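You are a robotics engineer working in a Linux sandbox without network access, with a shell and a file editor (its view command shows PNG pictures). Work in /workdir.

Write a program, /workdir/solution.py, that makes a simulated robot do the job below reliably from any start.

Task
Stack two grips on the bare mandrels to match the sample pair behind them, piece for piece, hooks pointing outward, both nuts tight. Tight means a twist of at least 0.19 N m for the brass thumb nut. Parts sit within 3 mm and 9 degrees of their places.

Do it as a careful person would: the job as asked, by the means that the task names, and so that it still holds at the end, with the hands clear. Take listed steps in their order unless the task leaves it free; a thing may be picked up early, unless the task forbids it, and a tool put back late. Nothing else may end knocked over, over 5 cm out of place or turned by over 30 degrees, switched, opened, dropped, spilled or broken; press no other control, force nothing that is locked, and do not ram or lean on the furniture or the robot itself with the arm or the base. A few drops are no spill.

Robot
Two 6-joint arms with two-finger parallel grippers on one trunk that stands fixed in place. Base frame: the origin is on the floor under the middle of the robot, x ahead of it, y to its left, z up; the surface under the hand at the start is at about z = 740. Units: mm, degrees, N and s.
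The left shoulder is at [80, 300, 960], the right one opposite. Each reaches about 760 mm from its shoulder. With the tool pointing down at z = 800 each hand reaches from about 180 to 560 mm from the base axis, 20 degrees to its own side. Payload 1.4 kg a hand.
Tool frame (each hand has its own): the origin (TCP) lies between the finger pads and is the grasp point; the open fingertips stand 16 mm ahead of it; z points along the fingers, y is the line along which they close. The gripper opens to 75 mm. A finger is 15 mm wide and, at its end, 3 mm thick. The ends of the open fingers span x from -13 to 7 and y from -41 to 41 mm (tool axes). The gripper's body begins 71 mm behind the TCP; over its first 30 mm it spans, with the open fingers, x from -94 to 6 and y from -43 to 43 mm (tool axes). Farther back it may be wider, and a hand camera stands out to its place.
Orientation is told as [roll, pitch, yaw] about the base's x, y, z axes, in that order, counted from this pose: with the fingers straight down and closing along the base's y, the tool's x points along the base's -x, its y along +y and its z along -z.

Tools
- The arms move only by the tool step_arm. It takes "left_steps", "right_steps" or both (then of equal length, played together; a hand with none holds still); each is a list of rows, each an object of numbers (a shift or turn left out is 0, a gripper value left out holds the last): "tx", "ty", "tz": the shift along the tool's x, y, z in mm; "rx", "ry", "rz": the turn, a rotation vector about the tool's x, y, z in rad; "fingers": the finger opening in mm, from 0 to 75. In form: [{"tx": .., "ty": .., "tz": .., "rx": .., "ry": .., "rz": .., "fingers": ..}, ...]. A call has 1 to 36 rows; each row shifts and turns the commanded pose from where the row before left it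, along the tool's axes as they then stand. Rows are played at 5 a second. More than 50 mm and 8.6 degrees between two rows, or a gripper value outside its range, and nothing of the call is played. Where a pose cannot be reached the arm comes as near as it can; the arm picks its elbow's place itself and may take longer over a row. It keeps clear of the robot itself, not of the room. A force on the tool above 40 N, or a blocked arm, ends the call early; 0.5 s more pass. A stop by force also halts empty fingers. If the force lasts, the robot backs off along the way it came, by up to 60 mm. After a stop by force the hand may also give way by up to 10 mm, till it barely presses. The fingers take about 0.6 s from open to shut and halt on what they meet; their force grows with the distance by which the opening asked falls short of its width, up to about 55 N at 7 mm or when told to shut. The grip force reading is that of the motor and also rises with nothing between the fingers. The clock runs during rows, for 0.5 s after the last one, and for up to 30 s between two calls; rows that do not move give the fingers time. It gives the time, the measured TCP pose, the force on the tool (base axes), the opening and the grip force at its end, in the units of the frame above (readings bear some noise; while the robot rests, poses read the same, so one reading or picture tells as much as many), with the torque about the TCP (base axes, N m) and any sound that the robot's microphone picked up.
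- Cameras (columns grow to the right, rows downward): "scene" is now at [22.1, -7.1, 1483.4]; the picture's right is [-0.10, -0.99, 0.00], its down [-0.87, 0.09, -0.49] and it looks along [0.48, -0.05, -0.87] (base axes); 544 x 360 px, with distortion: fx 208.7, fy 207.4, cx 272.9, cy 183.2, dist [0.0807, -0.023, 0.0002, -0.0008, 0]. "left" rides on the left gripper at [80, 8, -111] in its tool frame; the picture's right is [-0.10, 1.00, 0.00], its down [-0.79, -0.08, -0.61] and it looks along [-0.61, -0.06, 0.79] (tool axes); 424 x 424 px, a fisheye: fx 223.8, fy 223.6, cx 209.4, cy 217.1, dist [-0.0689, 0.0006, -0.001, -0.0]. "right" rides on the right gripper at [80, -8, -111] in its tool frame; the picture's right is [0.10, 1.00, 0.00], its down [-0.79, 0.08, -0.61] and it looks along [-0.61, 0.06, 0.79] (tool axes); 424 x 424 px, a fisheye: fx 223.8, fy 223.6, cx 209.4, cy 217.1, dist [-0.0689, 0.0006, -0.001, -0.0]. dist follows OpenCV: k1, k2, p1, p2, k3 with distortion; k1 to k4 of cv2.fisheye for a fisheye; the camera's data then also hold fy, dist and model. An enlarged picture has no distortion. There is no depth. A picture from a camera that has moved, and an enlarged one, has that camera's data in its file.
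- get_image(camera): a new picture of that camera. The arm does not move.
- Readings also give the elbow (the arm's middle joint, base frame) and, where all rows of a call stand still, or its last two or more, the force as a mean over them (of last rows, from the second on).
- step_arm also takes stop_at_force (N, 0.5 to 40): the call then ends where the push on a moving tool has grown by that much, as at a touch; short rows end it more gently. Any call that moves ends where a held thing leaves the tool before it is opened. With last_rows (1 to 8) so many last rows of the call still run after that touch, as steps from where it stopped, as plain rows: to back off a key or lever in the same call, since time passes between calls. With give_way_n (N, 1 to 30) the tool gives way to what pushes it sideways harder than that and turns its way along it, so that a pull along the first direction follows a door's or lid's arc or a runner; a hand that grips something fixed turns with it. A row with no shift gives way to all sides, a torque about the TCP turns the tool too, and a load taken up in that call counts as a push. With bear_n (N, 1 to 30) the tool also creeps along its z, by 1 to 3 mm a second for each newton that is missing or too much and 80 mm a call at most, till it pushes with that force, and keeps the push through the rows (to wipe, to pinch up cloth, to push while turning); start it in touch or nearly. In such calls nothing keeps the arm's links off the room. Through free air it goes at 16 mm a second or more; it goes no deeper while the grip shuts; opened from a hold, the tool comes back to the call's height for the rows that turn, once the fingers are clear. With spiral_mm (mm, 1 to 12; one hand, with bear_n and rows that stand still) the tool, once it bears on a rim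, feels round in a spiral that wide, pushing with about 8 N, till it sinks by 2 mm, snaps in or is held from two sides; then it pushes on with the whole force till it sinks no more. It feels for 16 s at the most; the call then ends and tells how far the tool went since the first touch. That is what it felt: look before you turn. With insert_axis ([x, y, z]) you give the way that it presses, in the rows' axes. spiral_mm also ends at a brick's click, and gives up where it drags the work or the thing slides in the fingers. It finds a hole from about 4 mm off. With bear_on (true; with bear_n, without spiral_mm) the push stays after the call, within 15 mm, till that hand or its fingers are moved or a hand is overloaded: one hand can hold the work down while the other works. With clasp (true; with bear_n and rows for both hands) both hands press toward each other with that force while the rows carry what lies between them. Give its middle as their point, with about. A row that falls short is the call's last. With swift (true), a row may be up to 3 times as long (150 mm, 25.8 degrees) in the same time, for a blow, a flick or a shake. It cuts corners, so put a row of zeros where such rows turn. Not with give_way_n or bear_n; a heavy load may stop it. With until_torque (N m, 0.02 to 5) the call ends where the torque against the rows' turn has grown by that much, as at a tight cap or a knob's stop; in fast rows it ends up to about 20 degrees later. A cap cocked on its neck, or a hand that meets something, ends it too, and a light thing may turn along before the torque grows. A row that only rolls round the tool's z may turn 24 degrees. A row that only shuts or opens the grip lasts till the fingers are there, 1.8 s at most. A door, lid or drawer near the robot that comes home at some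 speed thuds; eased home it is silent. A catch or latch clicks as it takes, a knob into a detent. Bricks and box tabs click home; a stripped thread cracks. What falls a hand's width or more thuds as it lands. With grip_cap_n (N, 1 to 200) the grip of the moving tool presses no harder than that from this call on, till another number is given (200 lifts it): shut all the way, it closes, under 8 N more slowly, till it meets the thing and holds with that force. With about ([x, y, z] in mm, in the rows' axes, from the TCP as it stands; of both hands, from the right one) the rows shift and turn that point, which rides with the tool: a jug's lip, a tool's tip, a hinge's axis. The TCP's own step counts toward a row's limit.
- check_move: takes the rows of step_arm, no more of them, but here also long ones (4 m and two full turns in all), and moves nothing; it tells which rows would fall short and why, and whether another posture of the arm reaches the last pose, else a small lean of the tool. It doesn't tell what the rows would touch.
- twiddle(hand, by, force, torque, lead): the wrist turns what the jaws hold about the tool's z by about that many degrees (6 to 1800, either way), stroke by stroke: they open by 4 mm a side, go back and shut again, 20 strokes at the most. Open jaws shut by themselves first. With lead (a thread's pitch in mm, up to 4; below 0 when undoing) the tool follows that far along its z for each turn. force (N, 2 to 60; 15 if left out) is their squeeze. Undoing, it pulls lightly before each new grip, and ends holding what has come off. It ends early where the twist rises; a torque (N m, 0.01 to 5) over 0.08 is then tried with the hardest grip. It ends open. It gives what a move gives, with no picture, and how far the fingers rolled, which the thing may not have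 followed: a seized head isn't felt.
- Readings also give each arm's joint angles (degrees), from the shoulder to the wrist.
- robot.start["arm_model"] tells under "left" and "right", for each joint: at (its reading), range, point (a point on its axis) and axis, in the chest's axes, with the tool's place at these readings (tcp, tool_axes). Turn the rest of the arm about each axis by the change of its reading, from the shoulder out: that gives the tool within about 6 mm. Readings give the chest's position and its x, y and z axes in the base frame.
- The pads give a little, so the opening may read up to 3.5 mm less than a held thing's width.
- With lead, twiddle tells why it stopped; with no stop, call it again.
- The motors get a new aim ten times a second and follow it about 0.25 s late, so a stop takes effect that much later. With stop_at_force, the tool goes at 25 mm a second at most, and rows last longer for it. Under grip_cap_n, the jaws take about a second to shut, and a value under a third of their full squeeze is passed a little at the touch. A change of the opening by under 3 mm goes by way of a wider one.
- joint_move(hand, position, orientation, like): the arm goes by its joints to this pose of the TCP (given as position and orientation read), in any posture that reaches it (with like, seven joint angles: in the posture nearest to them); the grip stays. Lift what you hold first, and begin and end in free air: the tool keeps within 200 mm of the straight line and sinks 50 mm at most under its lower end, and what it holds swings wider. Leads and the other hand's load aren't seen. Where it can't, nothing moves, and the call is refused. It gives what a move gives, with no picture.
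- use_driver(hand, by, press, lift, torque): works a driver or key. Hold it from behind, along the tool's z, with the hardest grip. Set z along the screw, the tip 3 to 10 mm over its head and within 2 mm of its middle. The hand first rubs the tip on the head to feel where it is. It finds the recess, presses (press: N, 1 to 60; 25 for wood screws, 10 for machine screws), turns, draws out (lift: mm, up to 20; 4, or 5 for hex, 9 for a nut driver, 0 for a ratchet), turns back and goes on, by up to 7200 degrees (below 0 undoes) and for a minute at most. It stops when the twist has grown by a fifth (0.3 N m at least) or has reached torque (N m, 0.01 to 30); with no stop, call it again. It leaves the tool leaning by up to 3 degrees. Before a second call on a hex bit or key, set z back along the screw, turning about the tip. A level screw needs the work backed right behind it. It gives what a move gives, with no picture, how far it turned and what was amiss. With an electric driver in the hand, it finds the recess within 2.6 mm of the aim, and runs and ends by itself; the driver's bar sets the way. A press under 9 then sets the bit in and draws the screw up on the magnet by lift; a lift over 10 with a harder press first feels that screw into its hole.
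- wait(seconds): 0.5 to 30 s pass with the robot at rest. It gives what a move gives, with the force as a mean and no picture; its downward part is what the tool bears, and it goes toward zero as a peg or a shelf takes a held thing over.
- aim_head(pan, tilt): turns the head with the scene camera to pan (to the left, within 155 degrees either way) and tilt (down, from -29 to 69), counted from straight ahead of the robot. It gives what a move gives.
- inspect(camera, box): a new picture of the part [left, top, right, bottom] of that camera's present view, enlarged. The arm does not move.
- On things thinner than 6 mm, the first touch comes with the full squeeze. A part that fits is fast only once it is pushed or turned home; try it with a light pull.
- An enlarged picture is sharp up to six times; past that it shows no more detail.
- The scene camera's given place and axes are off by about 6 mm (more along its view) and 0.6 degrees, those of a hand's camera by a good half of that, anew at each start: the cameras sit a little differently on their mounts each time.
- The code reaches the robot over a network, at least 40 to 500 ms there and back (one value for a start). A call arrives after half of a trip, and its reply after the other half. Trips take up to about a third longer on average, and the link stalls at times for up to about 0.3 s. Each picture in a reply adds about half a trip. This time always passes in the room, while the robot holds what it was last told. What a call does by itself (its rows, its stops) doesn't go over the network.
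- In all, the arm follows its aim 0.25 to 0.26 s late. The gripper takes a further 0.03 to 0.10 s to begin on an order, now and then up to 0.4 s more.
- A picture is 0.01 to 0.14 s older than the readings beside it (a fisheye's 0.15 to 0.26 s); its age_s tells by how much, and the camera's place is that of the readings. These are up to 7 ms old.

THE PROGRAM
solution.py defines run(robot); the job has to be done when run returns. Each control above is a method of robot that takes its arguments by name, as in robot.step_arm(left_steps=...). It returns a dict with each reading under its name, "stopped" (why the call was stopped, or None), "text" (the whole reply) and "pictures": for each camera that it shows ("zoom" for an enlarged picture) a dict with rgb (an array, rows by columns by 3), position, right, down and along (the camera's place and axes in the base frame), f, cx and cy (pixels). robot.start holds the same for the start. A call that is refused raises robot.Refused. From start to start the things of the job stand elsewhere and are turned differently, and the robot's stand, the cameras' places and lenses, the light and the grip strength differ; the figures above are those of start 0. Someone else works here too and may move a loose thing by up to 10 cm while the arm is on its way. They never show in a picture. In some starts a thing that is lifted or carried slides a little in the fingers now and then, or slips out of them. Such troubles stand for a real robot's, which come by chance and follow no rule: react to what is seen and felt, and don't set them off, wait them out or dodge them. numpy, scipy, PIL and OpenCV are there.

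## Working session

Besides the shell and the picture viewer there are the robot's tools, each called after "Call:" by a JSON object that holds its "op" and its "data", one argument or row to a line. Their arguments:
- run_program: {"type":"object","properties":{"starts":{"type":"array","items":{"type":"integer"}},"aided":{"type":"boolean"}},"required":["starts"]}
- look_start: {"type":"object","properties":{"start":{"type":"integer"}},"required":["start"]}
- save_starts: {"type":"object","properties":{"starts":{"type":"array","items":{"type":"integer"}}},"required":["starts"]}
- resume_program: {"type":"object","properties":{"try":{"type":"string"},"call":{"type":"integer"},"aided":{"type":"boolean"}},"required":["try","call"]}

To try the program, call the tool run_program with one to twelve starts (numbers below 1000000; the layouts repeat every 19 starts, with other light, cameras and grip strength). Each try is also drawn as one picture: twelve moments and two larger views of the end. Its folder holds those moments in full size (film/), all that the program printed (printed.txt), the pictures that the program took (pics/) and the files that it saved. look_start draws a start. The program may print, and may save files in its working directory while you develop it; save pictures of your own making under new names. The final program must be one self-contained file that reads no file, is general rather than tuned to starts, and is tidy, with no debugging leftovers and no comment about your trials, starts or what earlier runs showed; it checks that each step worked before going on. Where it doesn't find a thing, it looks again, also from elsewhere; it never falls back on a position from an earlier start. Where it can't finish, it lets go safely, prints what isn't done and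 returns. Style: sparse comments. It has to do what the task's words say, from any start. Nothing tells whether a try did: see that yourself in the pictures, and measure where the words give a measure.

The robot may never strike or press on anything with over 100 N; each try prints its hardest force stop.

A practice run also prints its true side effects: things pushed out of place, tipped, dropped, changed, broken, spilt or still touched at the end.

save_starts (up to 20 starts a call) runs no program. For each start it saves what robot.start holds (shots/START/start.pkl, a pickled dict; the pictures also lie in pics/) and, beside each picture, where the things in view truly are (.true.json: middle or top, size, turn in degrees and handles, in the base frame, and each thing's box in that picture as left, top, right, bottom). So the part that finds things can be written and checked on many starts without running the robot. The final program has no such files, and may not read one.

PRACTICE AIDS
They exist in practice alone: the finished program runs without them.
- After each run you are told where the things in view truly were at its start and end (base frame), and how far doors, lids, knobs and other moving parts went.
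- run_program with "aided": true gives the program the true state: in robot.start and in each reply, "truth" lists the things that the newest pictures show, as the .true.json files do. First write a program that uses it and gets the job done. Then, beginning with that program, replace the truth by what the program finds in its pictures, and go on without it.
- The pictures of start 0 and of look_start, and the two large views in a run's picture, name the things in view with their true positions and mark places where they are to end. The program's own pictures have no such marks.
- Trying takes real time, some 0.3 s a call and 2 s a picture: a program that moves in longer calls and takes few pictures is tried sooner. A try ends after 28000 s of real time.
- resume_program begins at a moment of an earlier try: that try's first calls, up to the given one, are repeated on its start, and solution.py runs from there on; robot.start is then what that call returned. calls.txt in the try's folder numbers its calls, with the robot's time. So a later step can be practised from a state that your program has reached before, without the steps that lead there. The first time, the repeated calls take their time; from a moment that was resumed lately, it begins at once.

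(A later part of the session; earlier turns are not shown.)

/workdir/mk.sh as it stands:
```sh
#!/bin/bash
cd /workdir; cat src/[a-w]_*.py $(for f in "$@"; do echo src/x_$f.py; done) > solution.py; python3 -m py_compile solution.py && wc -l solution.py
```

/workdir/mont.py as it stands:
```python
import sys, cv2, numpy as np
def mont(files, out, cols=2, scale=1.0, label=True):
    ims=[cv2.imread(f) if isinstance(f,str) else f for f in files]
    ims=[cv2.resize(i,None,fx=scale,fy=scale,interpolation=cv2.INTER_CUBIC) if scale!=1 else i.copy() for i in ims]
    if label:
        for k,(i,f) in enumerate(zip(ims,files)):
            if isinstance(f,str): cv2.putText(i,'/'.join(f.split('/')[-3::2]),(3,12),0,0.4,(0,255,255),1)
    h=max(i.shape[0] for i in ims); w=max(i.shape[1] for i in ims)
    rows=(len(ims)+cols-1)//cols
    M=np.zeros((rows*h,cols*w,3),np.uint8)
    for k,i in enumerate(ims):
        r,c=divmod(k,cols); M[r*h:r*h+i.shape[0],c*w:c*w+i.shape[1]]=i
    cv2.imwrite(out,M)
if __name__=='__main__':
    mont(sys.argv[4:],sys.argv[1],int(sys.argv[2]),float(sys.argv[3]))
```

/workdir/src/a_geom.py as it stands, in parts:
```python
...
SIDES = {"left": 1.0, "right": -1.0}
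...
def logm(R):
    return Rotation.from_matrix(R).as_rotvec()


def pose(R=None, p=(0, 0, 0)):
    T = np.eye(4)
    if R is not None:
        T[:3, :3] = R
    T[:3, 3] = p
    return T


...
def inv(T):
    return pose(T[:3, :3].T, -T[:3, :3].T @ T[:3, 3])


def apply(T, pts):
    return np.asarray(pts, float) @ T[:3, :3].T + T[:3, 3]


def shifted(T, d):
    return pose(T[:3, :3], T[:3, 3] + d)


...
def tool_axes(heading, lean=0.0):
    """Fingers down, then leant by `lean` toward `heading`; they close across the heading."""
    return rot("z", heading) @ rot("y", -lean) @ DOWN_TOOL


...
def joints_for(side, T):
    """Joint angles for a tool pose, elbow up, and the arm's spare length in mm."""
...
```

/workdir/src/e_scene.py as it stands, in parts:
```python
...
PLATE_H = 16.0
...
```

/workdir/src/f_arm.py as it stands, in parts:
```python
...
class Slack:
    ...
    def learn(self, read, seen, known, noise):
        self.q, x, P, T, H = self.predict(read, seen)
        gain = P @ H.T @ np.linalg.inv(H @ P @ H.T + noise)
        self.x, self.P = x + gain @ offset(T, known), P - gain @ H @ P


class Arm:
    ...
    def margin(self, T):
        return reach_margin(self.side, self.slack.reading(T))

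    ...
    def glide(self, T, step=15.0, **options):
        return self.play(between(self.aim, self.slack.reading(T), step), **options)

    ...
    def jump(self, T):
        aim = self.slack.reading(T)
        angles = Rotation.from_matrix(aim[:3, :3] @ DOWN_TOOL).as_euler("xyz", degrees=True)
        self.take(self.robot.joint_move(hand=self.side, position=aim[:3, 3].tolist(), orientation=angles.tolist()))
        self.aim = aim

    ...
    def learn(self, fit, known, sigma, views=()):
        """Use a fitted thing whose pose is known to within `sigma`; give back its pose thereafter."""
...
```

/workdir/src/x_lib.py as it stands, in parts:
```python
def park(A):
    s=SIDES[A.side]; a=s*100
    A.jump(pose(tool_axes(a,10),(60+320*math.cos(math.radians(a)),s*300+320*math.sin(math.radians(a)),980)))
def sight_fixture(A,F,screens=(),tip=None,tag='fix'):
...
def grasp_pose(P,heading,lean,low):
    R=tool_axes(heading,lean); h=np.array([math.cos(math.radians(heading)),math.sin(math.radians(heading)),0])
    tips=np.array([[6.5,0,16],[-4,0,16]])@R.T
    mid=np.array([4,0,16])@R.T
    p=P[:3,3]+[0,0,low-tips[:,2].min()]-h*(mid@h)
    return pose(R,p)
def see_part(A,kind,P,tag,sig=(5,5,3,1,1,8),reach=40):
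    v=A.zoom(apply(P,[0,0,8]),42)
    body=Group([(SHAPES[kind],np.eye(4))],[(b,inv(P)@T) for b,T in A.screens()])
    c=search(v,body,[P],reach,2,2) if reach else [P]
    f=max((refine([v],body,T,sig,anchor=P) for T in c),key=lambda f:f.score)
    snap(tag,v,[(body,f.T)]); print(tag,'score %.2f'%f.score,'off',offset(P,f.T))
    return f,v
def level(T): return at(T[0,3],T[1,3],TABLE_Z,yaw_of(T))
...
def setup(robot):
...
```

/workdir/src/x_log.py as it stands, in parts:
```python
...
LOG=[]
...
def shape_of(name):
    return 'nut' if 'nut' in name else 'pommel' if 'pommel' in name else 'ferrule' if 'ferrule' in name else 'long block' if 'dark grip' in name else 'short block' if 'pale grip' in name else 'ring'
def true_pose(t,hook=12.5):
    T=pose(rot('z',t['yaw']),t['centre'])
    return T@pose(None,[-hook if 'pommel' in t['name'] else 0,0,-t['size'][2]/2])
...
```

```bash
cd /workdir && grep -v '^shut' runs/014_start0/printed.txt | cut -c1-170 | head -42; cd runs/014_start0;  python3 ../../mont.py ../../v/a.png 5 0.8 d004.jpg d006.jpg d008.jpg d010.jpg d011.jpg d012.jpg d013.jpg d014.jpg d015.jpg d016.jpg
```

```text
x 0.61 [-0.1 -1.6  0.9  0.   0.   0. ] 
fix score 0.48 off [ 0.8 -2.3  1.8 -0.7  0.3 -0.1] spread [1.3 1.4 1.2 0.4 0.3 0.3] sd [0.22, 1.65, 2.09, 1.46, 0.29, 0.24]
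pre 0.61 [-1.4 -0.8  0.1  0.1 -0.1  0. ] [([495.0, -60.0, 896.0], 13.0)]
cw         t 149.3 T [493.8 -61.8 908.6] lag [-0.4  1.2 -0.7] [0.6 0.4 0.2]  F [-6.6 -5.3 -0.8] M [13. -3.  8.] w 24.1 15.9  
cw         t 162.4 T [494.6 -62.4 908.3] lag [-0.5 -0.1  0.9] [0.4 0.2 0.2]  F [-4.3 -1.4  0. ] M [11. -9.  2.] w 24.1 16.0  
cw         t 175.0 T [494.1 -62.1 906.7] lag [-0.8 -0.3 -0.4] [ 0.4  0.5 -0.1]  F [-8.8 -5.9 -0.5] M [12. -9.  8.] w 24.0 16.2  
s2 0.60 [-1.1 -1.3 -0.8 -0.  -0.   0. ] [([495.0, -60.0, 895.0], 13.0)]
cw         t 188.5 T [494.9 -62.4 907.2] lag [ 0.5 -0.4 -0.6] [0.3 0.3 0.2]  F [ 0.  -0.4  1. ] M [ 8. -6.  3.] w 24.3 16.3  
cw         t 201.4 T [494.7 -62.  905.7] lag [-1.  -0.6 -3.7] [0.1 0.9 0.3]  F [-5.3 -4.9 -0.1] M [ 2. -2.  7.] w 24.3 16.2  
cw         t 213.5 T [494.  -62.  906.4] lag [-0.7 -0.8 -0.7] [0.5 0.4 0.1]  F [-2.3 -1.9 -0.4] M [3. 6. 9.] w 24.3 15.8  
s5 0.59 [-1.1 -1.4 -1.6 -0.  -0.1  0. ] [([495.0, -60.0, 894.0], 13.0)]
cw         t 227.1 T [493.1 -60.9 906.5] lag [-1.4 -1.  -1.2] [-0.1  0.6  0.4]  F [-9.6 -7.3  0. ] M [17. -7.  9.] w 24.2 16.2  
cw         t 240.2 T [495.  -63.3 907.8] lag [ 0.1 -2.2 -2.9] [ 0.1  0.7 -0.1]  F [-1.8 -3.1 -0.2] M [  7. -13.   9.] w 24.1 16.7  
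cw         t 253.2 T [494.5 -61.8 907.2] lag [-1.3 -2.3  1.5] [-0.   0.3  0.1]  F [-5.6 -5.1  0.3] M [ 8. -2.  5.] w 23.8 16.5  
s8 0.60 [-1.5 -1.7 -3.2  0.   0.   0. ] [([495.0, -60.0, 893.0], 15.0)]
cw         t 267.6 T [494.2 -61.5 903.8] lag [-1.4 -2.1 -1.7] [-0.1  0.7  0.2]  F [-2.8 -2.7  0.3] M [ 7. -5.  0.] w 24.1 16.7  
cw         t 280.7 T [495.1 -62.4 908.1] lag [-1.4 -0.1 -1.3] [0.5 1.  0.2]  F [-5.  -3.7 -0.2] M [ 9. -8.  6.] w 24.3 16.2  
cw         t 293.4 T [494.7 -62.  905.8] lag [-1.  -1.4  0.3] [0.2 0.6 0.4]  F [-2.2 -2.   0.4] M [1. 8. 5.] w 24.1 16.2  
s11 0.53 [-1.1 -2.1 -3.4 -0.2 -0.1  0. ] [([495.0, -60.0, 892.0], 17.0)]
cw         t 305.9 T [494.8 -63.1 902.5] lag [-0.6 -2.9 -3.4] [-0.1  1.2  0. ]  F [-11.2  -8.4   0.1] M [ 14. -14.   8.] w 24.1 16.9  
cw         t 319.7 T [494.5 -61.8 902.2] lag [-2.8 -2.  -3.5] [-0.1  1.6 -0.1]  F [-7.8 -5.3  0.5] M [ 15. -17.   4.] w 24.5 15.6  
cw         t 333.0 T [494.7 -62.3 906. ] lag [-2.2 -2.2 -3.6] [0.1 1.4 0.1]  F [-5.8 -5.  -1.2] M [16. -8.  4.] w 23.8 16.3  
s14 0.52 [-1.4 -1.8 -4.  -0.2 -0.1  0. ] [([495.0, -60.0, 891.0], 19.0)]
cw         t 346.9 T [493.9 -60.8 902.8] lag [-4.  -3.8 -2.8] [-0.3  2.2  0.3]  F [8.8 6.1 2.6] M [12.  9. -1.] w 23.9 16.9  
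cw         t 360.3 T [493.6 -60.8 903.6] lag [-4.2 -3.1 -3.7] [-0.3  2.1  0.2]  F [-8.2 -5.8 -0.9] M [ 22. -13.   6.] w 24.4 16.2  
cw         t 373.8 T [494.1 -61.2 903.3] lag [-3.1 -3.6 -4.6] [-0.3  2.3  1.1]  F [2.9 2.8 0.4] M [ 5. 10. 17.] w 24.4 16.8  
s17 0.50 [-1.8 -1.  -4.6 -0.3 -0.1  0. ] [([495.0, -60.0, 890.0], 26.0)]
cw         t 388.2 T [494.8 -61.2 907.6] lag [-3.1 -3.3 -3.9] [-0.1  4.2  7.2]  F [-0.7  0.9  1.8] M [ 68. -97. -19.] w 24.0 17.3  
cw         t 401.6 T [500.8 -65.9 905.6] lag [ 0.2 -6.  -6.7] [0.1 2.7 9.8]  F [-4.2 -4.1  1.2] M [ 10. -13.  23.] w 24.1 17.8  
cw         t 414.7 T [498.7 -64.2 905.9] lag [-2.9 -4.  -6.7] [ 0.5  2.9 11.6]  F [5.4 4.6 2.5] M [11.  1. 11.] w 24.2 18.5  
s20 0.50 [-2.4 -0.5 -4.7 -0.3 -0.2  0. ] [([495.0, -60.0, 890.0], 19.0)]
cw         t 429.7 T [511.5 -76.5 909.5] lag [0. 0. 0.] [0. 0. 0.]  F [9.5 6.  1.3] M [-10.   5.  -6.] w 0.0 23.9 stopped in row 20 (right hand): the held thing left the 
t score 0.54 off [-1.6  2.6 -1.2 -0.   0.  -0.1]
touch0     t 445.8 T [ 314.6 -298.7  758.8] lag [-0.2  4.8  7.9] [0.7 0.1 0.1] err [-0.2  4.9  2.8] F [-2.1 -0.3  7.8] M [-12.  -8.   2.] w 50.1 0.0  
t score 0.54 off [-0.3 -0.3 -1.   0.3  0.   0.6]
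   now     t 445.8 T [ 314.4 -298.8  759.2] lag [-0.2  4.8  7.9] [0.7 0.1 0.1] err [-0.3  4.8  3.2] F [-2.1 -0.3  7.8] M [-12.  -8.   2.] w 50.1 0.0  
   tips in ring frame [4.6 3.8 4.6 3.9]
t score 0.49 off [-0.6 -2.4  0.8  1.  -0.   0.9]
touch20    t 451.9 T [ 310.7 -299.9  760.4] lag [-0.9  3.1  8.2] [0.1 0.  0.2] err [-0.8  3.2  3.2] F [-4.9  1.3 17.4] M [-42.   6.  -8.] w 49.9 0.1  
t score 0.50 off [ 0.6  0.5 -0.4  0.9  0.   0.9]
   now     t 451.9 T [ 310.5 -300.1  760.7] lag [-0.9  3.1  8.2] [0.1 0.  0.2] err [-1.1  3.1  3.5] F [-4.9  1.3 17.4] M [-42.   6.  -8.] w 49.9 0.1  
   tips in ring frame [4.  3.6 7.8 7.3]
```

View /workdir/v/a.png

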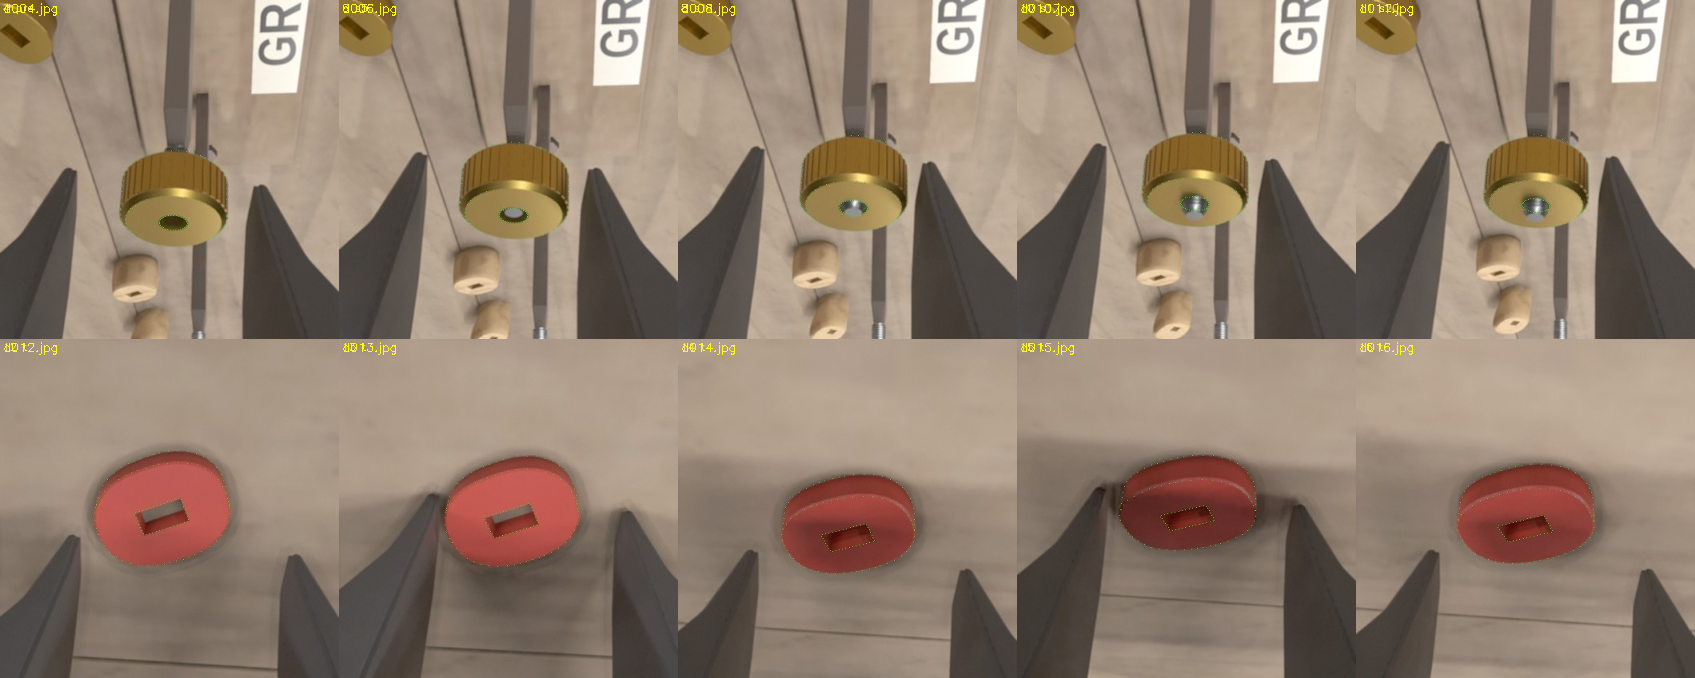

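```bash
cd /workdir
cat > src/x_four.py <<'E'
def run(robot):
    L,R,F,truth,zoom=setup(robot)
    for A in (L,R):
        s=SIDES[A.side]; foot=np.array([60,300*s])
        def rad(t): return np.linalg.norm(np.array(t['centre'][:2])-foot)
        def free(t): return min([np.linalg.norm(np.subtract(t['centre'],u['centre'])[:2]) for u in truth if u is not t]+[np.hypot(t['centre'][0]-F[0,3],t['centre'][1]-F[1,3])-130])
        cand=[t for t in truth if shape_of(t['name'])=='ring' and 370<rad(t)<520 and t['centre'][1]*s>0]
        A.jump(pose(tool_axes(-s*30,15),(400,s*170,945))); sight_fixture(A,F)
        if A is R and robot.start['head pan, tilt'][0]<0:
            for hd,ln,z in ((0,25,905),(-68,25,905),(0,45,760),(90,0,760)):
                A.jump(pose(tool_axes(hd-30,ln),(60+400*math.cos(-.5236),-300+400*math.sin(-.5236),945)))
                P=[A.aim]+[pose(A.aim[:3,:3],(60+r*math.cos(-.5236),-300+r*math.sin(-.5236),z)) for r in np.arange(440,700,2)]
                P=[P[0]]+[T for T in P[1:] if 25>joints_for('right',T)[1]>-8][:35]
                rows=[dict(zip(("tx", "ty", "tz", "rx", "ry", "rz"),map(float,[*(inv(a)@b)[:3,3],*logm((inv(a)@b)[:3,:3])]))) for a,b in zip(P,P[1:])]
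                print('spare',np.array([joints_for('right',T)[1] for T in P[1:]])); print(robot.check_move(right_steps=rows)['text'][:600])
            A.jump(pose(tool_axes(-s*30,15),(400,s*170,945)))
        if not cand: park(A); continue
        t=max(cand,key=free); P=true_pose(t); hd=math.degrees(math.atan2(P[1,3]-foot[1],P[0,3]-foot[0])); print('ring',t['name'],rad(t),free(t))
        A.opening=55; first=True
        for lean in (20,0,10,30,40,48):
            X=grasp_pose(P,hd,lean,0)
            if A.margin(shifted(X,[0,0,30]))<8: continue
            if first: A.jump(shifted(grasp_pose(P,hd,35,0),[0,0,150])); first=False
            A.glide(shifted(X,[0,0,25]),20)
            f,v=see_part(A,'ring',P,'t',sig=(8,8,8,2,2,8),reach=90); P=level(A.learn(f,level(f.T),[100,100,.2,.1,.1,100]))
            X=grasp_pose(P,hd,lean,0)
            A.glide(shifted(X,[0,0,8])); A.glide(shifted(X,[0,0,-5]),2)
            f,v=see_part(A,'ring',P,'t',reach=10); LOG.append(('ring',v.rgb.astype(np.uint8),vars(v.lens),v.C,f.T,A.T,A.width))
            P2=A.learn(f,level(f.T),[100,100,.1,.1,.1,100])
            print('TOUCH lean',lean,'F',A.force[2],'lag',(A.read-A.aim)[2,3].round(1),'tips',apply(inv(f.T)@A.T,[[6.5,28,16],[6.5,-28,16],[-4,28,16],[-4,-28,16]])[:,2],apply(A.T,[[6.5,28,16],[6.5,-28,16]])[:,2]-740)
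            A.glide(shifted(X,[0,0,25]),20)
        A.glide(shifted(A.T,[0,0,100]),20); park(A)
    pickle.dump(LOG,open('log.pkl','wb'))
    print('\n'*30)
E
./mk.sh log lib four
```

```text
884 solution.py
```

Call:
{"op": "run_program", "data": {
  "starts": [0,2,3],
  "aided": true
}}

```text
start 0: the program ran to its end; ended at 59 s after 54 calls; force stops 0; side effects: none; picture: runs/015_start0/film.png
truly, at the start (base frame, mm): brass ferrule middle [578.0, 14.0, 748.0], turned 123.0 degrees; black horn ring middle [673.0, -214.0, 744.0], turned -156.0 degrees; white bone ring middle [550.0, -107.0, 744.0], turned 37.0 degrees; dark grip block middle [399.0, -75.0, 760.0], turned 84.0 degrees; white bone ring middle [345.0, -464.0, 744.0], turned 78.0 degrees; black horn ring middle [292.0, 237.0, 744.0], turned -147.0 degrees; dark hooked pommel middle [396.0, 93.0, 756.0], turned -99.0 degrees; brass end ring middle [334.0, -386.0, 744.0], turned -64.0 degrees; steel ferrule middle [450.0, 367.0, 748.0], turned -29.0 degrees; red resin ring middle [566.0, -250.0, 744.0], turned 12.0 degrees; pale grip block middle [557.0, 262.0, 754.0], turned -148.0 degrees; black horn ring middle [429.0, -176.0, 744.0], turned 177.0 degrees; pale grip block middle [355.0, -4.0, 754.0], turned 156.0 degrees; red resin ring middle [308.0, -294.0, 744.0], turned 115.0 degrees; pale hooked pommel middle [560.0, 380.0, 756.0], turned 64.0 degrees; brass thumb nut middle [438.0, -340.0, 746.0], turned 30.0 degrees
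truly, at the end (base frame, mm): brass ferrule middle [578.0, 14.0, 748.0], turned 123.0 degrees; black horn ring middle [673.0, -214.0, 744.0], turned -156.0 degrees; white bone ring middle [550.0, -107.0, 744.0], turned 37.0 degrees; dark grip block middle [399.0, -75.0, 760.0], turned 84.0 degrees; white bone ring middle [345.0, -464.0, 744.0], turned 78.0 degrees; black horn ring middle [292.0, 237.0, 744.0], turned -147.0 degrees; dark hooked pommel middle [396.0, 93.0, 756.0], turned -99.0 degrees; brass end ring middle [334.0, -386.0, 744.0], turned -64.0 degrees; steel ferrule middle [450.0, 367.0, 748.0], turned -29.0 degrees; red resin ring middle [566.0, -250.0, 744.0], turned 12.0 degrees; pale grip block middle [557.0, 262.0, 754.0], turned -148.0 degrees; black horn ring middle [429.0, -176.0, 744.0], turned 177.0 degrees; pale grip block middle [355.0, -4.0, 754.0], turned 156.0 degrees; red resin ring middle [308.0, -294.0, 744.0], turned 115.0 degrees; pale hooked pommel middle [560.0, 380.0, 756.0], turned 64.0 degrees; brass thumb nut middle [438.0, -340.0, 746.0], turned 30.0 degrees
.2 -3.2 -1.2] spread [20.6 18.1 19.7  1.9  2.6  2.2] sd [3.72, 4.48, 6.17, 2.38, 2.51, 1.73]
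fix score 0.50 off [-10.6  12.6   1.6   1.8  -0.2   1.1] spread [20.3 18.1 19.4  1.9  2.6  2.2] sd [3.8, 3.95, 7.4, 2.67, 2.95, 1.71]
spare [23.2 21.4 19.5 17.6 15.8 13.9 12.1 10.2  8.3  6.5  4.6  2.7  0.8 -1.  -2.9 -4.8 -6.7]
right hand would fall short: row 16, 17 (row 16: the arm can't take that pose from this posture; short by 5.0 mm and 0.0 degrees; no clear posture reaches the last pose from here; it does with the tool turned by [3.0, -14.0, 4.0] degrees about the base axes)
spare [23.7 21.9 20.  18.2 16.3 14.5 12.7 10.8  9.   7.1  5.3  3.4  1.6 -0.3 -2.2 -4.  -5.9 -7.7]
right hand would fall short: row 17, 18 (row 17: joint 4 at its end (1 is at the shoulder); short by 4.0 mm and 0.0 degrees; no clear posture reaches the last pose from here; it does with the tool turned by [9.0, -11.0, 4.0] degrees about the base axes)
spare [23.4 21.4 19.4 17.4 15.4 13.4 11.4  9.4  7.4  5.4  3.4  1.4 -0.6 -2.6 -4.6 -6.6]
right hand would fall short: row 15, 16 (row 15: the arm is stretched; short by 4.0 mm and 0.0 degrees; no clear posture reaches the last pose from here; it does with the tool turned by [-14.0, -26.0, 0.0] degrees about the base axes)
spare [24.8 22.9 20.9 18.9 16.9 14.9 12.9 10.9  8.9  7.   5.   3.   1.  -1.  -3.  -5.  -7. ]
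right hand would fall short: row 16, 17 (row 16: the arm can't take that pose from this posture; short by 5.0 mm and 0.0 degrees; no clear posture reaches the last pose from here; it does with the tool turned by [-7.0, -13.0, 0.0] degrees about the base axes)
ring red resin ring 508.4643546995207 112.89375536317321
t score 0.53 off [  4.4 -10.2  -1.9   0.5   0.9   1.2]
t score 0.51 off [-0.5 -2.5  0.4  0.3  0.4  0.6]
TOUCH lean 20 F 3.2 lag 8.1 tips [2.2 2.8 5.9 6.5] [2.8 3.1]
t score 0.53 off [-3.2 -1.9 -0.5  0.6  0.7 -0.3]
t score 0.53 off [ 1.6 -0.7  1.   0.2  0.2  0.1]
TOUCH lean 10 F 2.2 lag 8.9 tips [2.4 2.6 4.3 4.5] [3.4 3.5]
t score 0.51 off [ 3.3 -0.6  1.4  0.2 -0.   0.8]
t score 0.52 off [ 0.3 -0.2  0.  -0.   0.2 -0.2]
TOUCH lean 30 F 3.7 lag 7.7 tips [2.7 2.7 8.  8. ] [2.7 2.8]
t score 0.52 off [ 1.7 -0.5  1.6 -0.4 -0.4  0.5]
t score 0.51 off [-0.1  0.2 -0.6 -0.2 -0.2 -0.5]
TOUCH lean 40 F 3.8 lag 6.9 tips [2.9 2.7 9.6 9.4] [2.2 2.1]
t score 0.52 off [ 2.3  0.6  1.1 -0.4 -0.6 -1.6]
t score 0.57 off [-2.6  0.9 -1.2 -0.4 -0.1 -0.9]
TOUCH lean 48 F 3.7 lag 6.8 tips [ 4.   3.6 11.9 11.4] [2.6 2.5]

start 2: the program ran to its end; ended at 83 s after 60 calls; force stops 0; side effects: none; picture: runs/015_start2/film.png
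truly, at the start (base frame, mm): brass ferrule middle [493.0, -150.0, 748.0], turned 10.0 degrees; black horn ring middle [595.0, -192.0, 744.0], turned 175.0 degrees; white bone ring middle [487.0, 175.0, 744.0], turned -179.0 degrees; dark grip block middle [413.0, 7.0, 760.0], turned 10.0 degrees; white bone ring middle [650.0, -128.0, 744.0], turned 69.0 degrees; black horn ring middle [476.0, 335.0, 744.0], turned -24.0 degrees; dark hooked pommel middle [358.0, 270.0, 756.0], turned -157.0 degrees; brass end ring middle [634.0, -388.0, 744.0], turned 97.0 degrees; steel ferrule middle [351.0, -5.0, 748.0], turned -73.0 degrees; red resin ring middle [600.0, 22.0, 744.0], turned -95.0 degrees; pale grip block middle [531.0, 254.0, 754.0], turned -19.0 degrees; black horn ring middle [315.0, -231.0, 744.0], turned -107.0 degrees; pale grip block middle [575.0, -62.0, 754.0], turned -177.0 degrees; red resin ring middle [299.0, -114.0, 744.0], turned 179.0 degrees; pale hooked pommel middle [561.0, 177.0, 756.0], turned -115.0 degrees; brass thumb nut middle [415.0, -385.0, 746.0], turned -103.0 degrees
truly, at the end (base frame, mm): brass ferrule middle [493.0, -150.0, 748.0], turned 10.0 degrees; black horn ring middle [595.0, -192.0, 744.0], turned 175.0 degrees; white bone ring middle [487.0, 175.0, 744.0], turned -179.0 degrees; dark grip block middle [413.0, 7.0, 760.0], turned 10.0 degrees; white bone ring middle [650.0, -128.0, 744.0], turned 69.0 degrees; black horn ring middle [476.0, 335.0, 744.0], turned -24.0 degrees; dark hooked pommel middle [358.0, 270.0, 756.0], turned -157.0 degrees; brass end ring middle [634.0, -388.0, 744.0], turned 97.0 degrees; steel ferrule middle [351.0, -5.0, 748.0], turned -73.0 degrees; red resin ring middle [600.0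, 22.0, 744.0], turned -95.0 degrees; pale grip block middle [531.0, 254.0, 754.0], turned -19.0 degrees; black horn ring middle [315.0, -231.0, 744.0], turned -107.0 degrees; pale grip block middle [575.0, -62.0, 754.0], turned -177.0 degrees; red resin ring middle [299.0, -114.0, 744.0], turned 179.0 degrees; pale hooked pommel middle [561.0, 177.0, 756.0], turned -115.0 degrees; brass thumb nut middle [415.0, -385.0, 746.0], turned -103.0 degrees
off [ 3.4  9.8  0.7 -0.9  0.5  0.6]
t score 0.59 off [-1.2  1.6  0.3 -0.3  0.4 -0.1]
TOUCH lean 20 F 3.9 lag 7.5 tips [2.2 2.  5.9 5.7] [2.5 2.4]
t score 0.54 off [-3.9  0.3  0.8  0.1  0.4 -0.4]
t score 0.53 off [ 0.7 -0.2 -0.3 -0.   0.4 -0.1]
TOUCH lean 0 F 3.2 lag 7.2 tips [2.6 2.8 2.7 2.9] [2.4 2.4]
t score 0.57 off [ 1.9  0.3  0.4 -0.3  0.7  0.4]
t score 0.55 off [ 0.1 -0.3 -0.3 -0.2  0.4 -0.2]
TOUCH lean 10 F 3.8 lag 7.2 tips [2.7 2.6 4.6 4.6] [2.3 2.3]
t score 0.66 off [ 1.9  1.2  0.7 -0.4 -0.1  0.2]
t score 0.65 off [ 0.3 -0.5  0.  -0.1 -0.1 -0.1]
TOUCH lean 30 F 4.2 lag 7.4 tips [2.4 2.2 7.7 7.5] [2.4 2.4]
t score 0.69 off [ 1.3  0.5  0.8  0.1 -0.1  0.1]
t score 0.70 off [ 0.6 -0.5 -0.1  0.3 -0.3 -0.1]
TOUCH lean 40 F 6.6 lag 6.8 tips [2.  1.9 8.7 8.6] [1.9 1.7]
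t score 0.72 off [ 0.2  0.5  0.8  0.2 -0.3 -0.8]
t score 0.72 off [-0.7 -0.7  0.1  0.4 -0.1 -0. ]
TOUCH lean 48 F 6.2 lag 6.1 tips [0.9 1.1 8.7 8.9] [1.1 1. ]
fix score 0.58 off [ -0.3 -14.3  -5.5   0.6   1.   -4.2] spread [20.6 18.1 19.7  1.9  2.6  2.2] sd [4.91, 4.7, 10.97, 3.59, 3.16, 1.88]
spare [25.  23.1 21.3 19.4 17.6 15.7 13.8 12.  10.1  8.2  6.4  4.5  2.6  0.8 -1.1 -3.  -4.8 -6.7]
right hand would fall short: row 17, 18 (row 17: the arm can't take that pose from this posture; short by 4.0 mm and 0.0 degrees; no clear posture reaches the last pose from here; it does with the tool turned by [2.0, -14.0, 4.0] degrees about the base axes)
spare [24.3 22.5 20.6 18.8 17.  15.1 13.3 11.4  9.6  7.7  5.9  4.   2.2  0.3 -1.5 -3.4 -5.2 -7.1]
right hand would fall short: row 17, 18 (row 17: joint 4 at its end (1 is at the shoulder); short by 4.0 mm and 0.0 degrees; no clear posture reaches the last pose from here; it does with the tool turned by [9.0, -12.0, 4.0] degrees about the base axes)
spare [24.2 22.2 20.2 18.2 16.2 14.2 12.2 10.2  8.2  6.2  4.2  2.2  0.2 -1.8 -3.8 -5.8 -7.8]
right hand would fall short: row 15, 16, 17 (row 15: the arm is stretched; short by 5.0 mm and 0.0 degrees; no clear posture reaches the last pose from here; it does with the tool turned by [1.0, -26.0, 14.0] degrees about the base axes)
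spare [24.4 22.4 20.5 18.5 16.5 14.5 12.5 10.5  8.5  6.6  4.6  2.6  0.6 -1.4 -3.4 -5.4 -7.4]
right hand would fall short: row 16, 17 (row 16: the arm can't take that pose from this posture; short by 5.0 mm and 0.0 degrees; no clear posture reaches the last pose from here; it does with the tool turned by [-8.0, -13.0, 0.0] degrees about the base axes)

start 3: the program ran to its end; ended at 78 s after 60 calls; force stops 0; side effects: none; picture: runs/015_start3/film.png
truly, at the start (base frame, mm): brass ferrule middle [480.0, 327.0, 748.0], turned -134.0 degrees; black horn ring middle [598.0, -328.0, 744.0], turned -4.0 degrees; white bone ring middle [287.0, 253.0, 744.0], turned -46.0 degrees; dark grip block middle [311.0, -324.0, 760.0], turned -66.0 degrees; white bone ring middle [260.0, -137.0, 744.0], turned -91.0 degrees; black horn ring middle [491.0, 394.0, 744.0], turned 149.0 degrees; dark hooked pommel middle [355.0, 148.0, 756.0], turned -78.0 degrees; brass end ring middle [702.0, -253.0, 744.0], turned 25.0 degrees; steel ferrule middle [626.0, 348.0, 748.0], turned -33.0 degrees; red resin ring middle [386.0, 17.0, 744.0], turned 23.0 degrees; pale grip block middle [557.0, 325.0, 754.0], turned 101.0 degrees; black horn ring middle [607.0, -96.0, 744.0], turned -43.0 degrees; pale grip block middle [640.0, 235.0, 754.0], turned 53.0 degrees; red resin ring middle [585.0, 34.0, 744.0], turned -46.0 degrees; pale hooked pommel middle [559.0, 158.0, 756.0], turned 43.0 degrees; brass thumb nut middle [508.0, -199.0, 746.0], turned -52.0 degrees
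truly, at the end (base frame, mm): brass ferrule middle [480.0, 327.0, 748.0], turned -134.0 degrees; black horn ring middle [598.0, -328.0, 744.0], turned -4.0 degrees; white bone ring middle [287.0, 253.0, 744.0], turned -46.0 degrees; dark grip block middle [311.0, -324.0, 760.0], turned -66.0 degrees; white bone ring middle [260.0, -137.0, 744.0], turned -91.0 degrees; black horn ring middle [491.0, 394.0, 744.0], turned 149.0 degrees; dark hooked pommel middle [355.0, 148.0, 756.0], turned -78.0 degrees; brass end ring middle [702.0, -253.0, 744.0], turned 25.0 degrees; steel ferrule middle [626.0, 348.0, 748.0], turned -33.0 degrees; red resin ring middle [386.0, 17.0, 744.0], turned 23.0 degrees; pale grip block middle [557.0, 325.0, 754.0], turned 101.0 degrees; black horn ring middle [607.0, -96.0, 744.0], turned -43.0 degrees; pale grip block middle [640.0, 235.0, 754.0], turned 53.0 degrees; red resin ring middle [585.0, 34.0, 744.0], turned -46.0 degrees; pale hooked pommel middle [559.0, 158.0, 756.0], turned 43.0 degrees; brass thumb nut middle [508.0, -199.0, 746.0], turned -52.0 degrees
 -2.3   3.7   1.4  -0.5   0.7]
t score 0.60 off [-0.9  1.4  0.4  0.8 -0.5 -0.2]
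TOUCH lean 20 F 4.3 lag 8.9 tips [3.6 3.5 7.4 7.4] [3.9 4. ]
t score 0.50 off [ 3.4  2.5  3.4  0.2 -1.1 -0.6]
t score 0.51 off [-0.7  0.7  0.5  0.2 -0.5 -0.3]
TOUCH lean 0 F 4.0 lag 8.7 tips [3.1 3.1 3.3 3.3] [3.7 3.5]
t score 0.59 off [-1.8  0.7  1.6  0.9 -0.6  0.1]
t score 0.58 off [-0.6 -0.7 -0.1  0.6 -0.3  0. ]
TOUCH lean 10 F 3.1 lag 7.7 tips [3.  2.9 5.  4.9] [2.8 2.9]
t score 0.68 off [-2.  -3.   0.5  0.9  0.4  0.6]
t score 0.70 off [-0.3  0.1 -0.   0.5  0.3  0.1]
TOUCH lean 30 F 4.1 lag 7.1 tips [2.5 1.8 7.7 7.1] [2.2 2.1]
t score 0.68 off [-0.5 -1.1  0.8  0.6  0.6 -0.1]
t score 0.69 off [-0.2  0.5 -0.2  0.2  0.5 -0.1]
TOUCH lean 40 F 5.4 lag 6.7 tips [2.2 1.6 8.9 8.3] [1.7 1.6]
t score 0.66 off [ 0.1  0.6  0.6  0.5  0.6 -0.2]
t score 0.72 off [ 0.5  0.4 -0.2  0.1  0.5  0.2]
TOUCH lean 48 F 6.5 lag 5.9 tips [1.3 0.9 9.1 8.6] [0.9 0.9]
fix score 0.50 off [24.2 10.9 19.9  1.8 -4.9 -3.7] spread [21.2 17.9 20.4  1.9  2.6  2.2] sd [6.07, 7.34, 14.19, 4.69, 3.21, 2.38]
spare [24.1 22.2 20.3 18.5 16.6 14.7 12.9 11.   9.1  7.2  5.4  3.5  1.6 -0.3 -2.1 -4.  -5.9 -7.8]
right hand would fall short: row 16, 17, 18 (row 16: the arm can't take that pose from this posture; short by 4.0 mm and 0.0 degrees; no clear posture reaches the last pose from here; it does with the tool turned by [2.0, -14.0, 5.0] degrees about the base axes)
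spare [23.8 21.9 20.1 18.2 16.4 14.5 12.7 10.8  9.   7.1  5.3  3.4  1.6 -0.3 -2.1 -4.  -5.9 -7.7]
right hand would fall short: row 16, 17, 18 (row 16: the arm can't take that pose from this posture; short by 4.0 mm and 0.0 degrees; no clear posture reaches the last pose from here; it does with the tool turned by [9.0, -11.0, 5.0] degrees about the base axes)
spare [24.1 22.1 20.1 18.1 16.1 14.1 12.1 10.1  8.1  6.1  4.1  2.1  0.1 -1.9 -3.9 -5.9 -7.9]
right hand would fall short: row 15, 16, 17 (row 15: the arm is stretched; short by 4.0 mm and 0.0 degrees; no clear posture reaches the last pose from here; it does with the tool turned by [-15.0, -26.0, -1.0] degrees about the base axes)
spare [23.2 21.2 19.3 17.3 15.3 13.3 11.3  9.3  7.3  5.3  3.4  1.4 -0.6 -2.6 -4.6 -6.6]
right hand would fall short: row 15, 16 (row 15: the arm can't take that pose from this posture; short by 4.0 mm and 0.0 degrees; no clear posture reaches the last pose from here; it does with the tool turned by [-8.0, -13.0, 0.0] degrees about the base axes)
```

```bash
cd /workdir && ls && ls src runs && cat mk.sh && wc -l src/*
```

```text
__pycache__
cams005.pkl
dev.py
fing.pkl
fing2.pkl
k0.py
k1.py
k10.py
k11.py
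k12.py
k13.py
k2.py
k3.py
k4.py
k5.py
k6.py
k7.py
k8.py
k9.py
mk.sh
mont.py
pics
runs
shots
solution.py
src
start0
v
runs:
002_start1
003_start0
004_start1
004_start5
005_start0
006_start0
007_start0
008_start0
009_start19
009_start20
009_start21
009_start22
009_start23
009_start24
009_start25
009_start26
009_start27
009_start28
010_start0
011_start0
012_start0
013_start0
014_start0
015_start0
015_start2
015_start3

src:
a_geom.py
b_cam.py
c_shape.py
d_fit.py
e_scene.py
f_arm.py
x_base.py
x_cal.py
x_close.py
x_four.py
x_grip.py
x_lib.py
x_log.py
x_one.py
x_survey.py
x_three.py
x_two.py
#!/bin/bash
cd /workdir; cat src/[a-w]_*.py $(for f in "$@"; do echo src/x_$f.py; done) > solution.py; python3 -m py_compile solution.py && wc -l solution.py
  133 src/a_geom.py
   37 src/b_cam.py
  143 src/c_shape.py
  158 src/d_fit.py
   60 src/e_scene.py
  198 src/f_arm.py
   33 src/x_base.py
   25 src/x_cal.py
   37 src/x_close.py
   34 src/x_four.py
   23 src/x_grip.py
   95 src/x_lib.py
   26 src/x_log.py
  117 src/x_one.py
   23 src/x_survey.py
   39 src/x_three.py
   43 src/x_two.py
 1224 total
```

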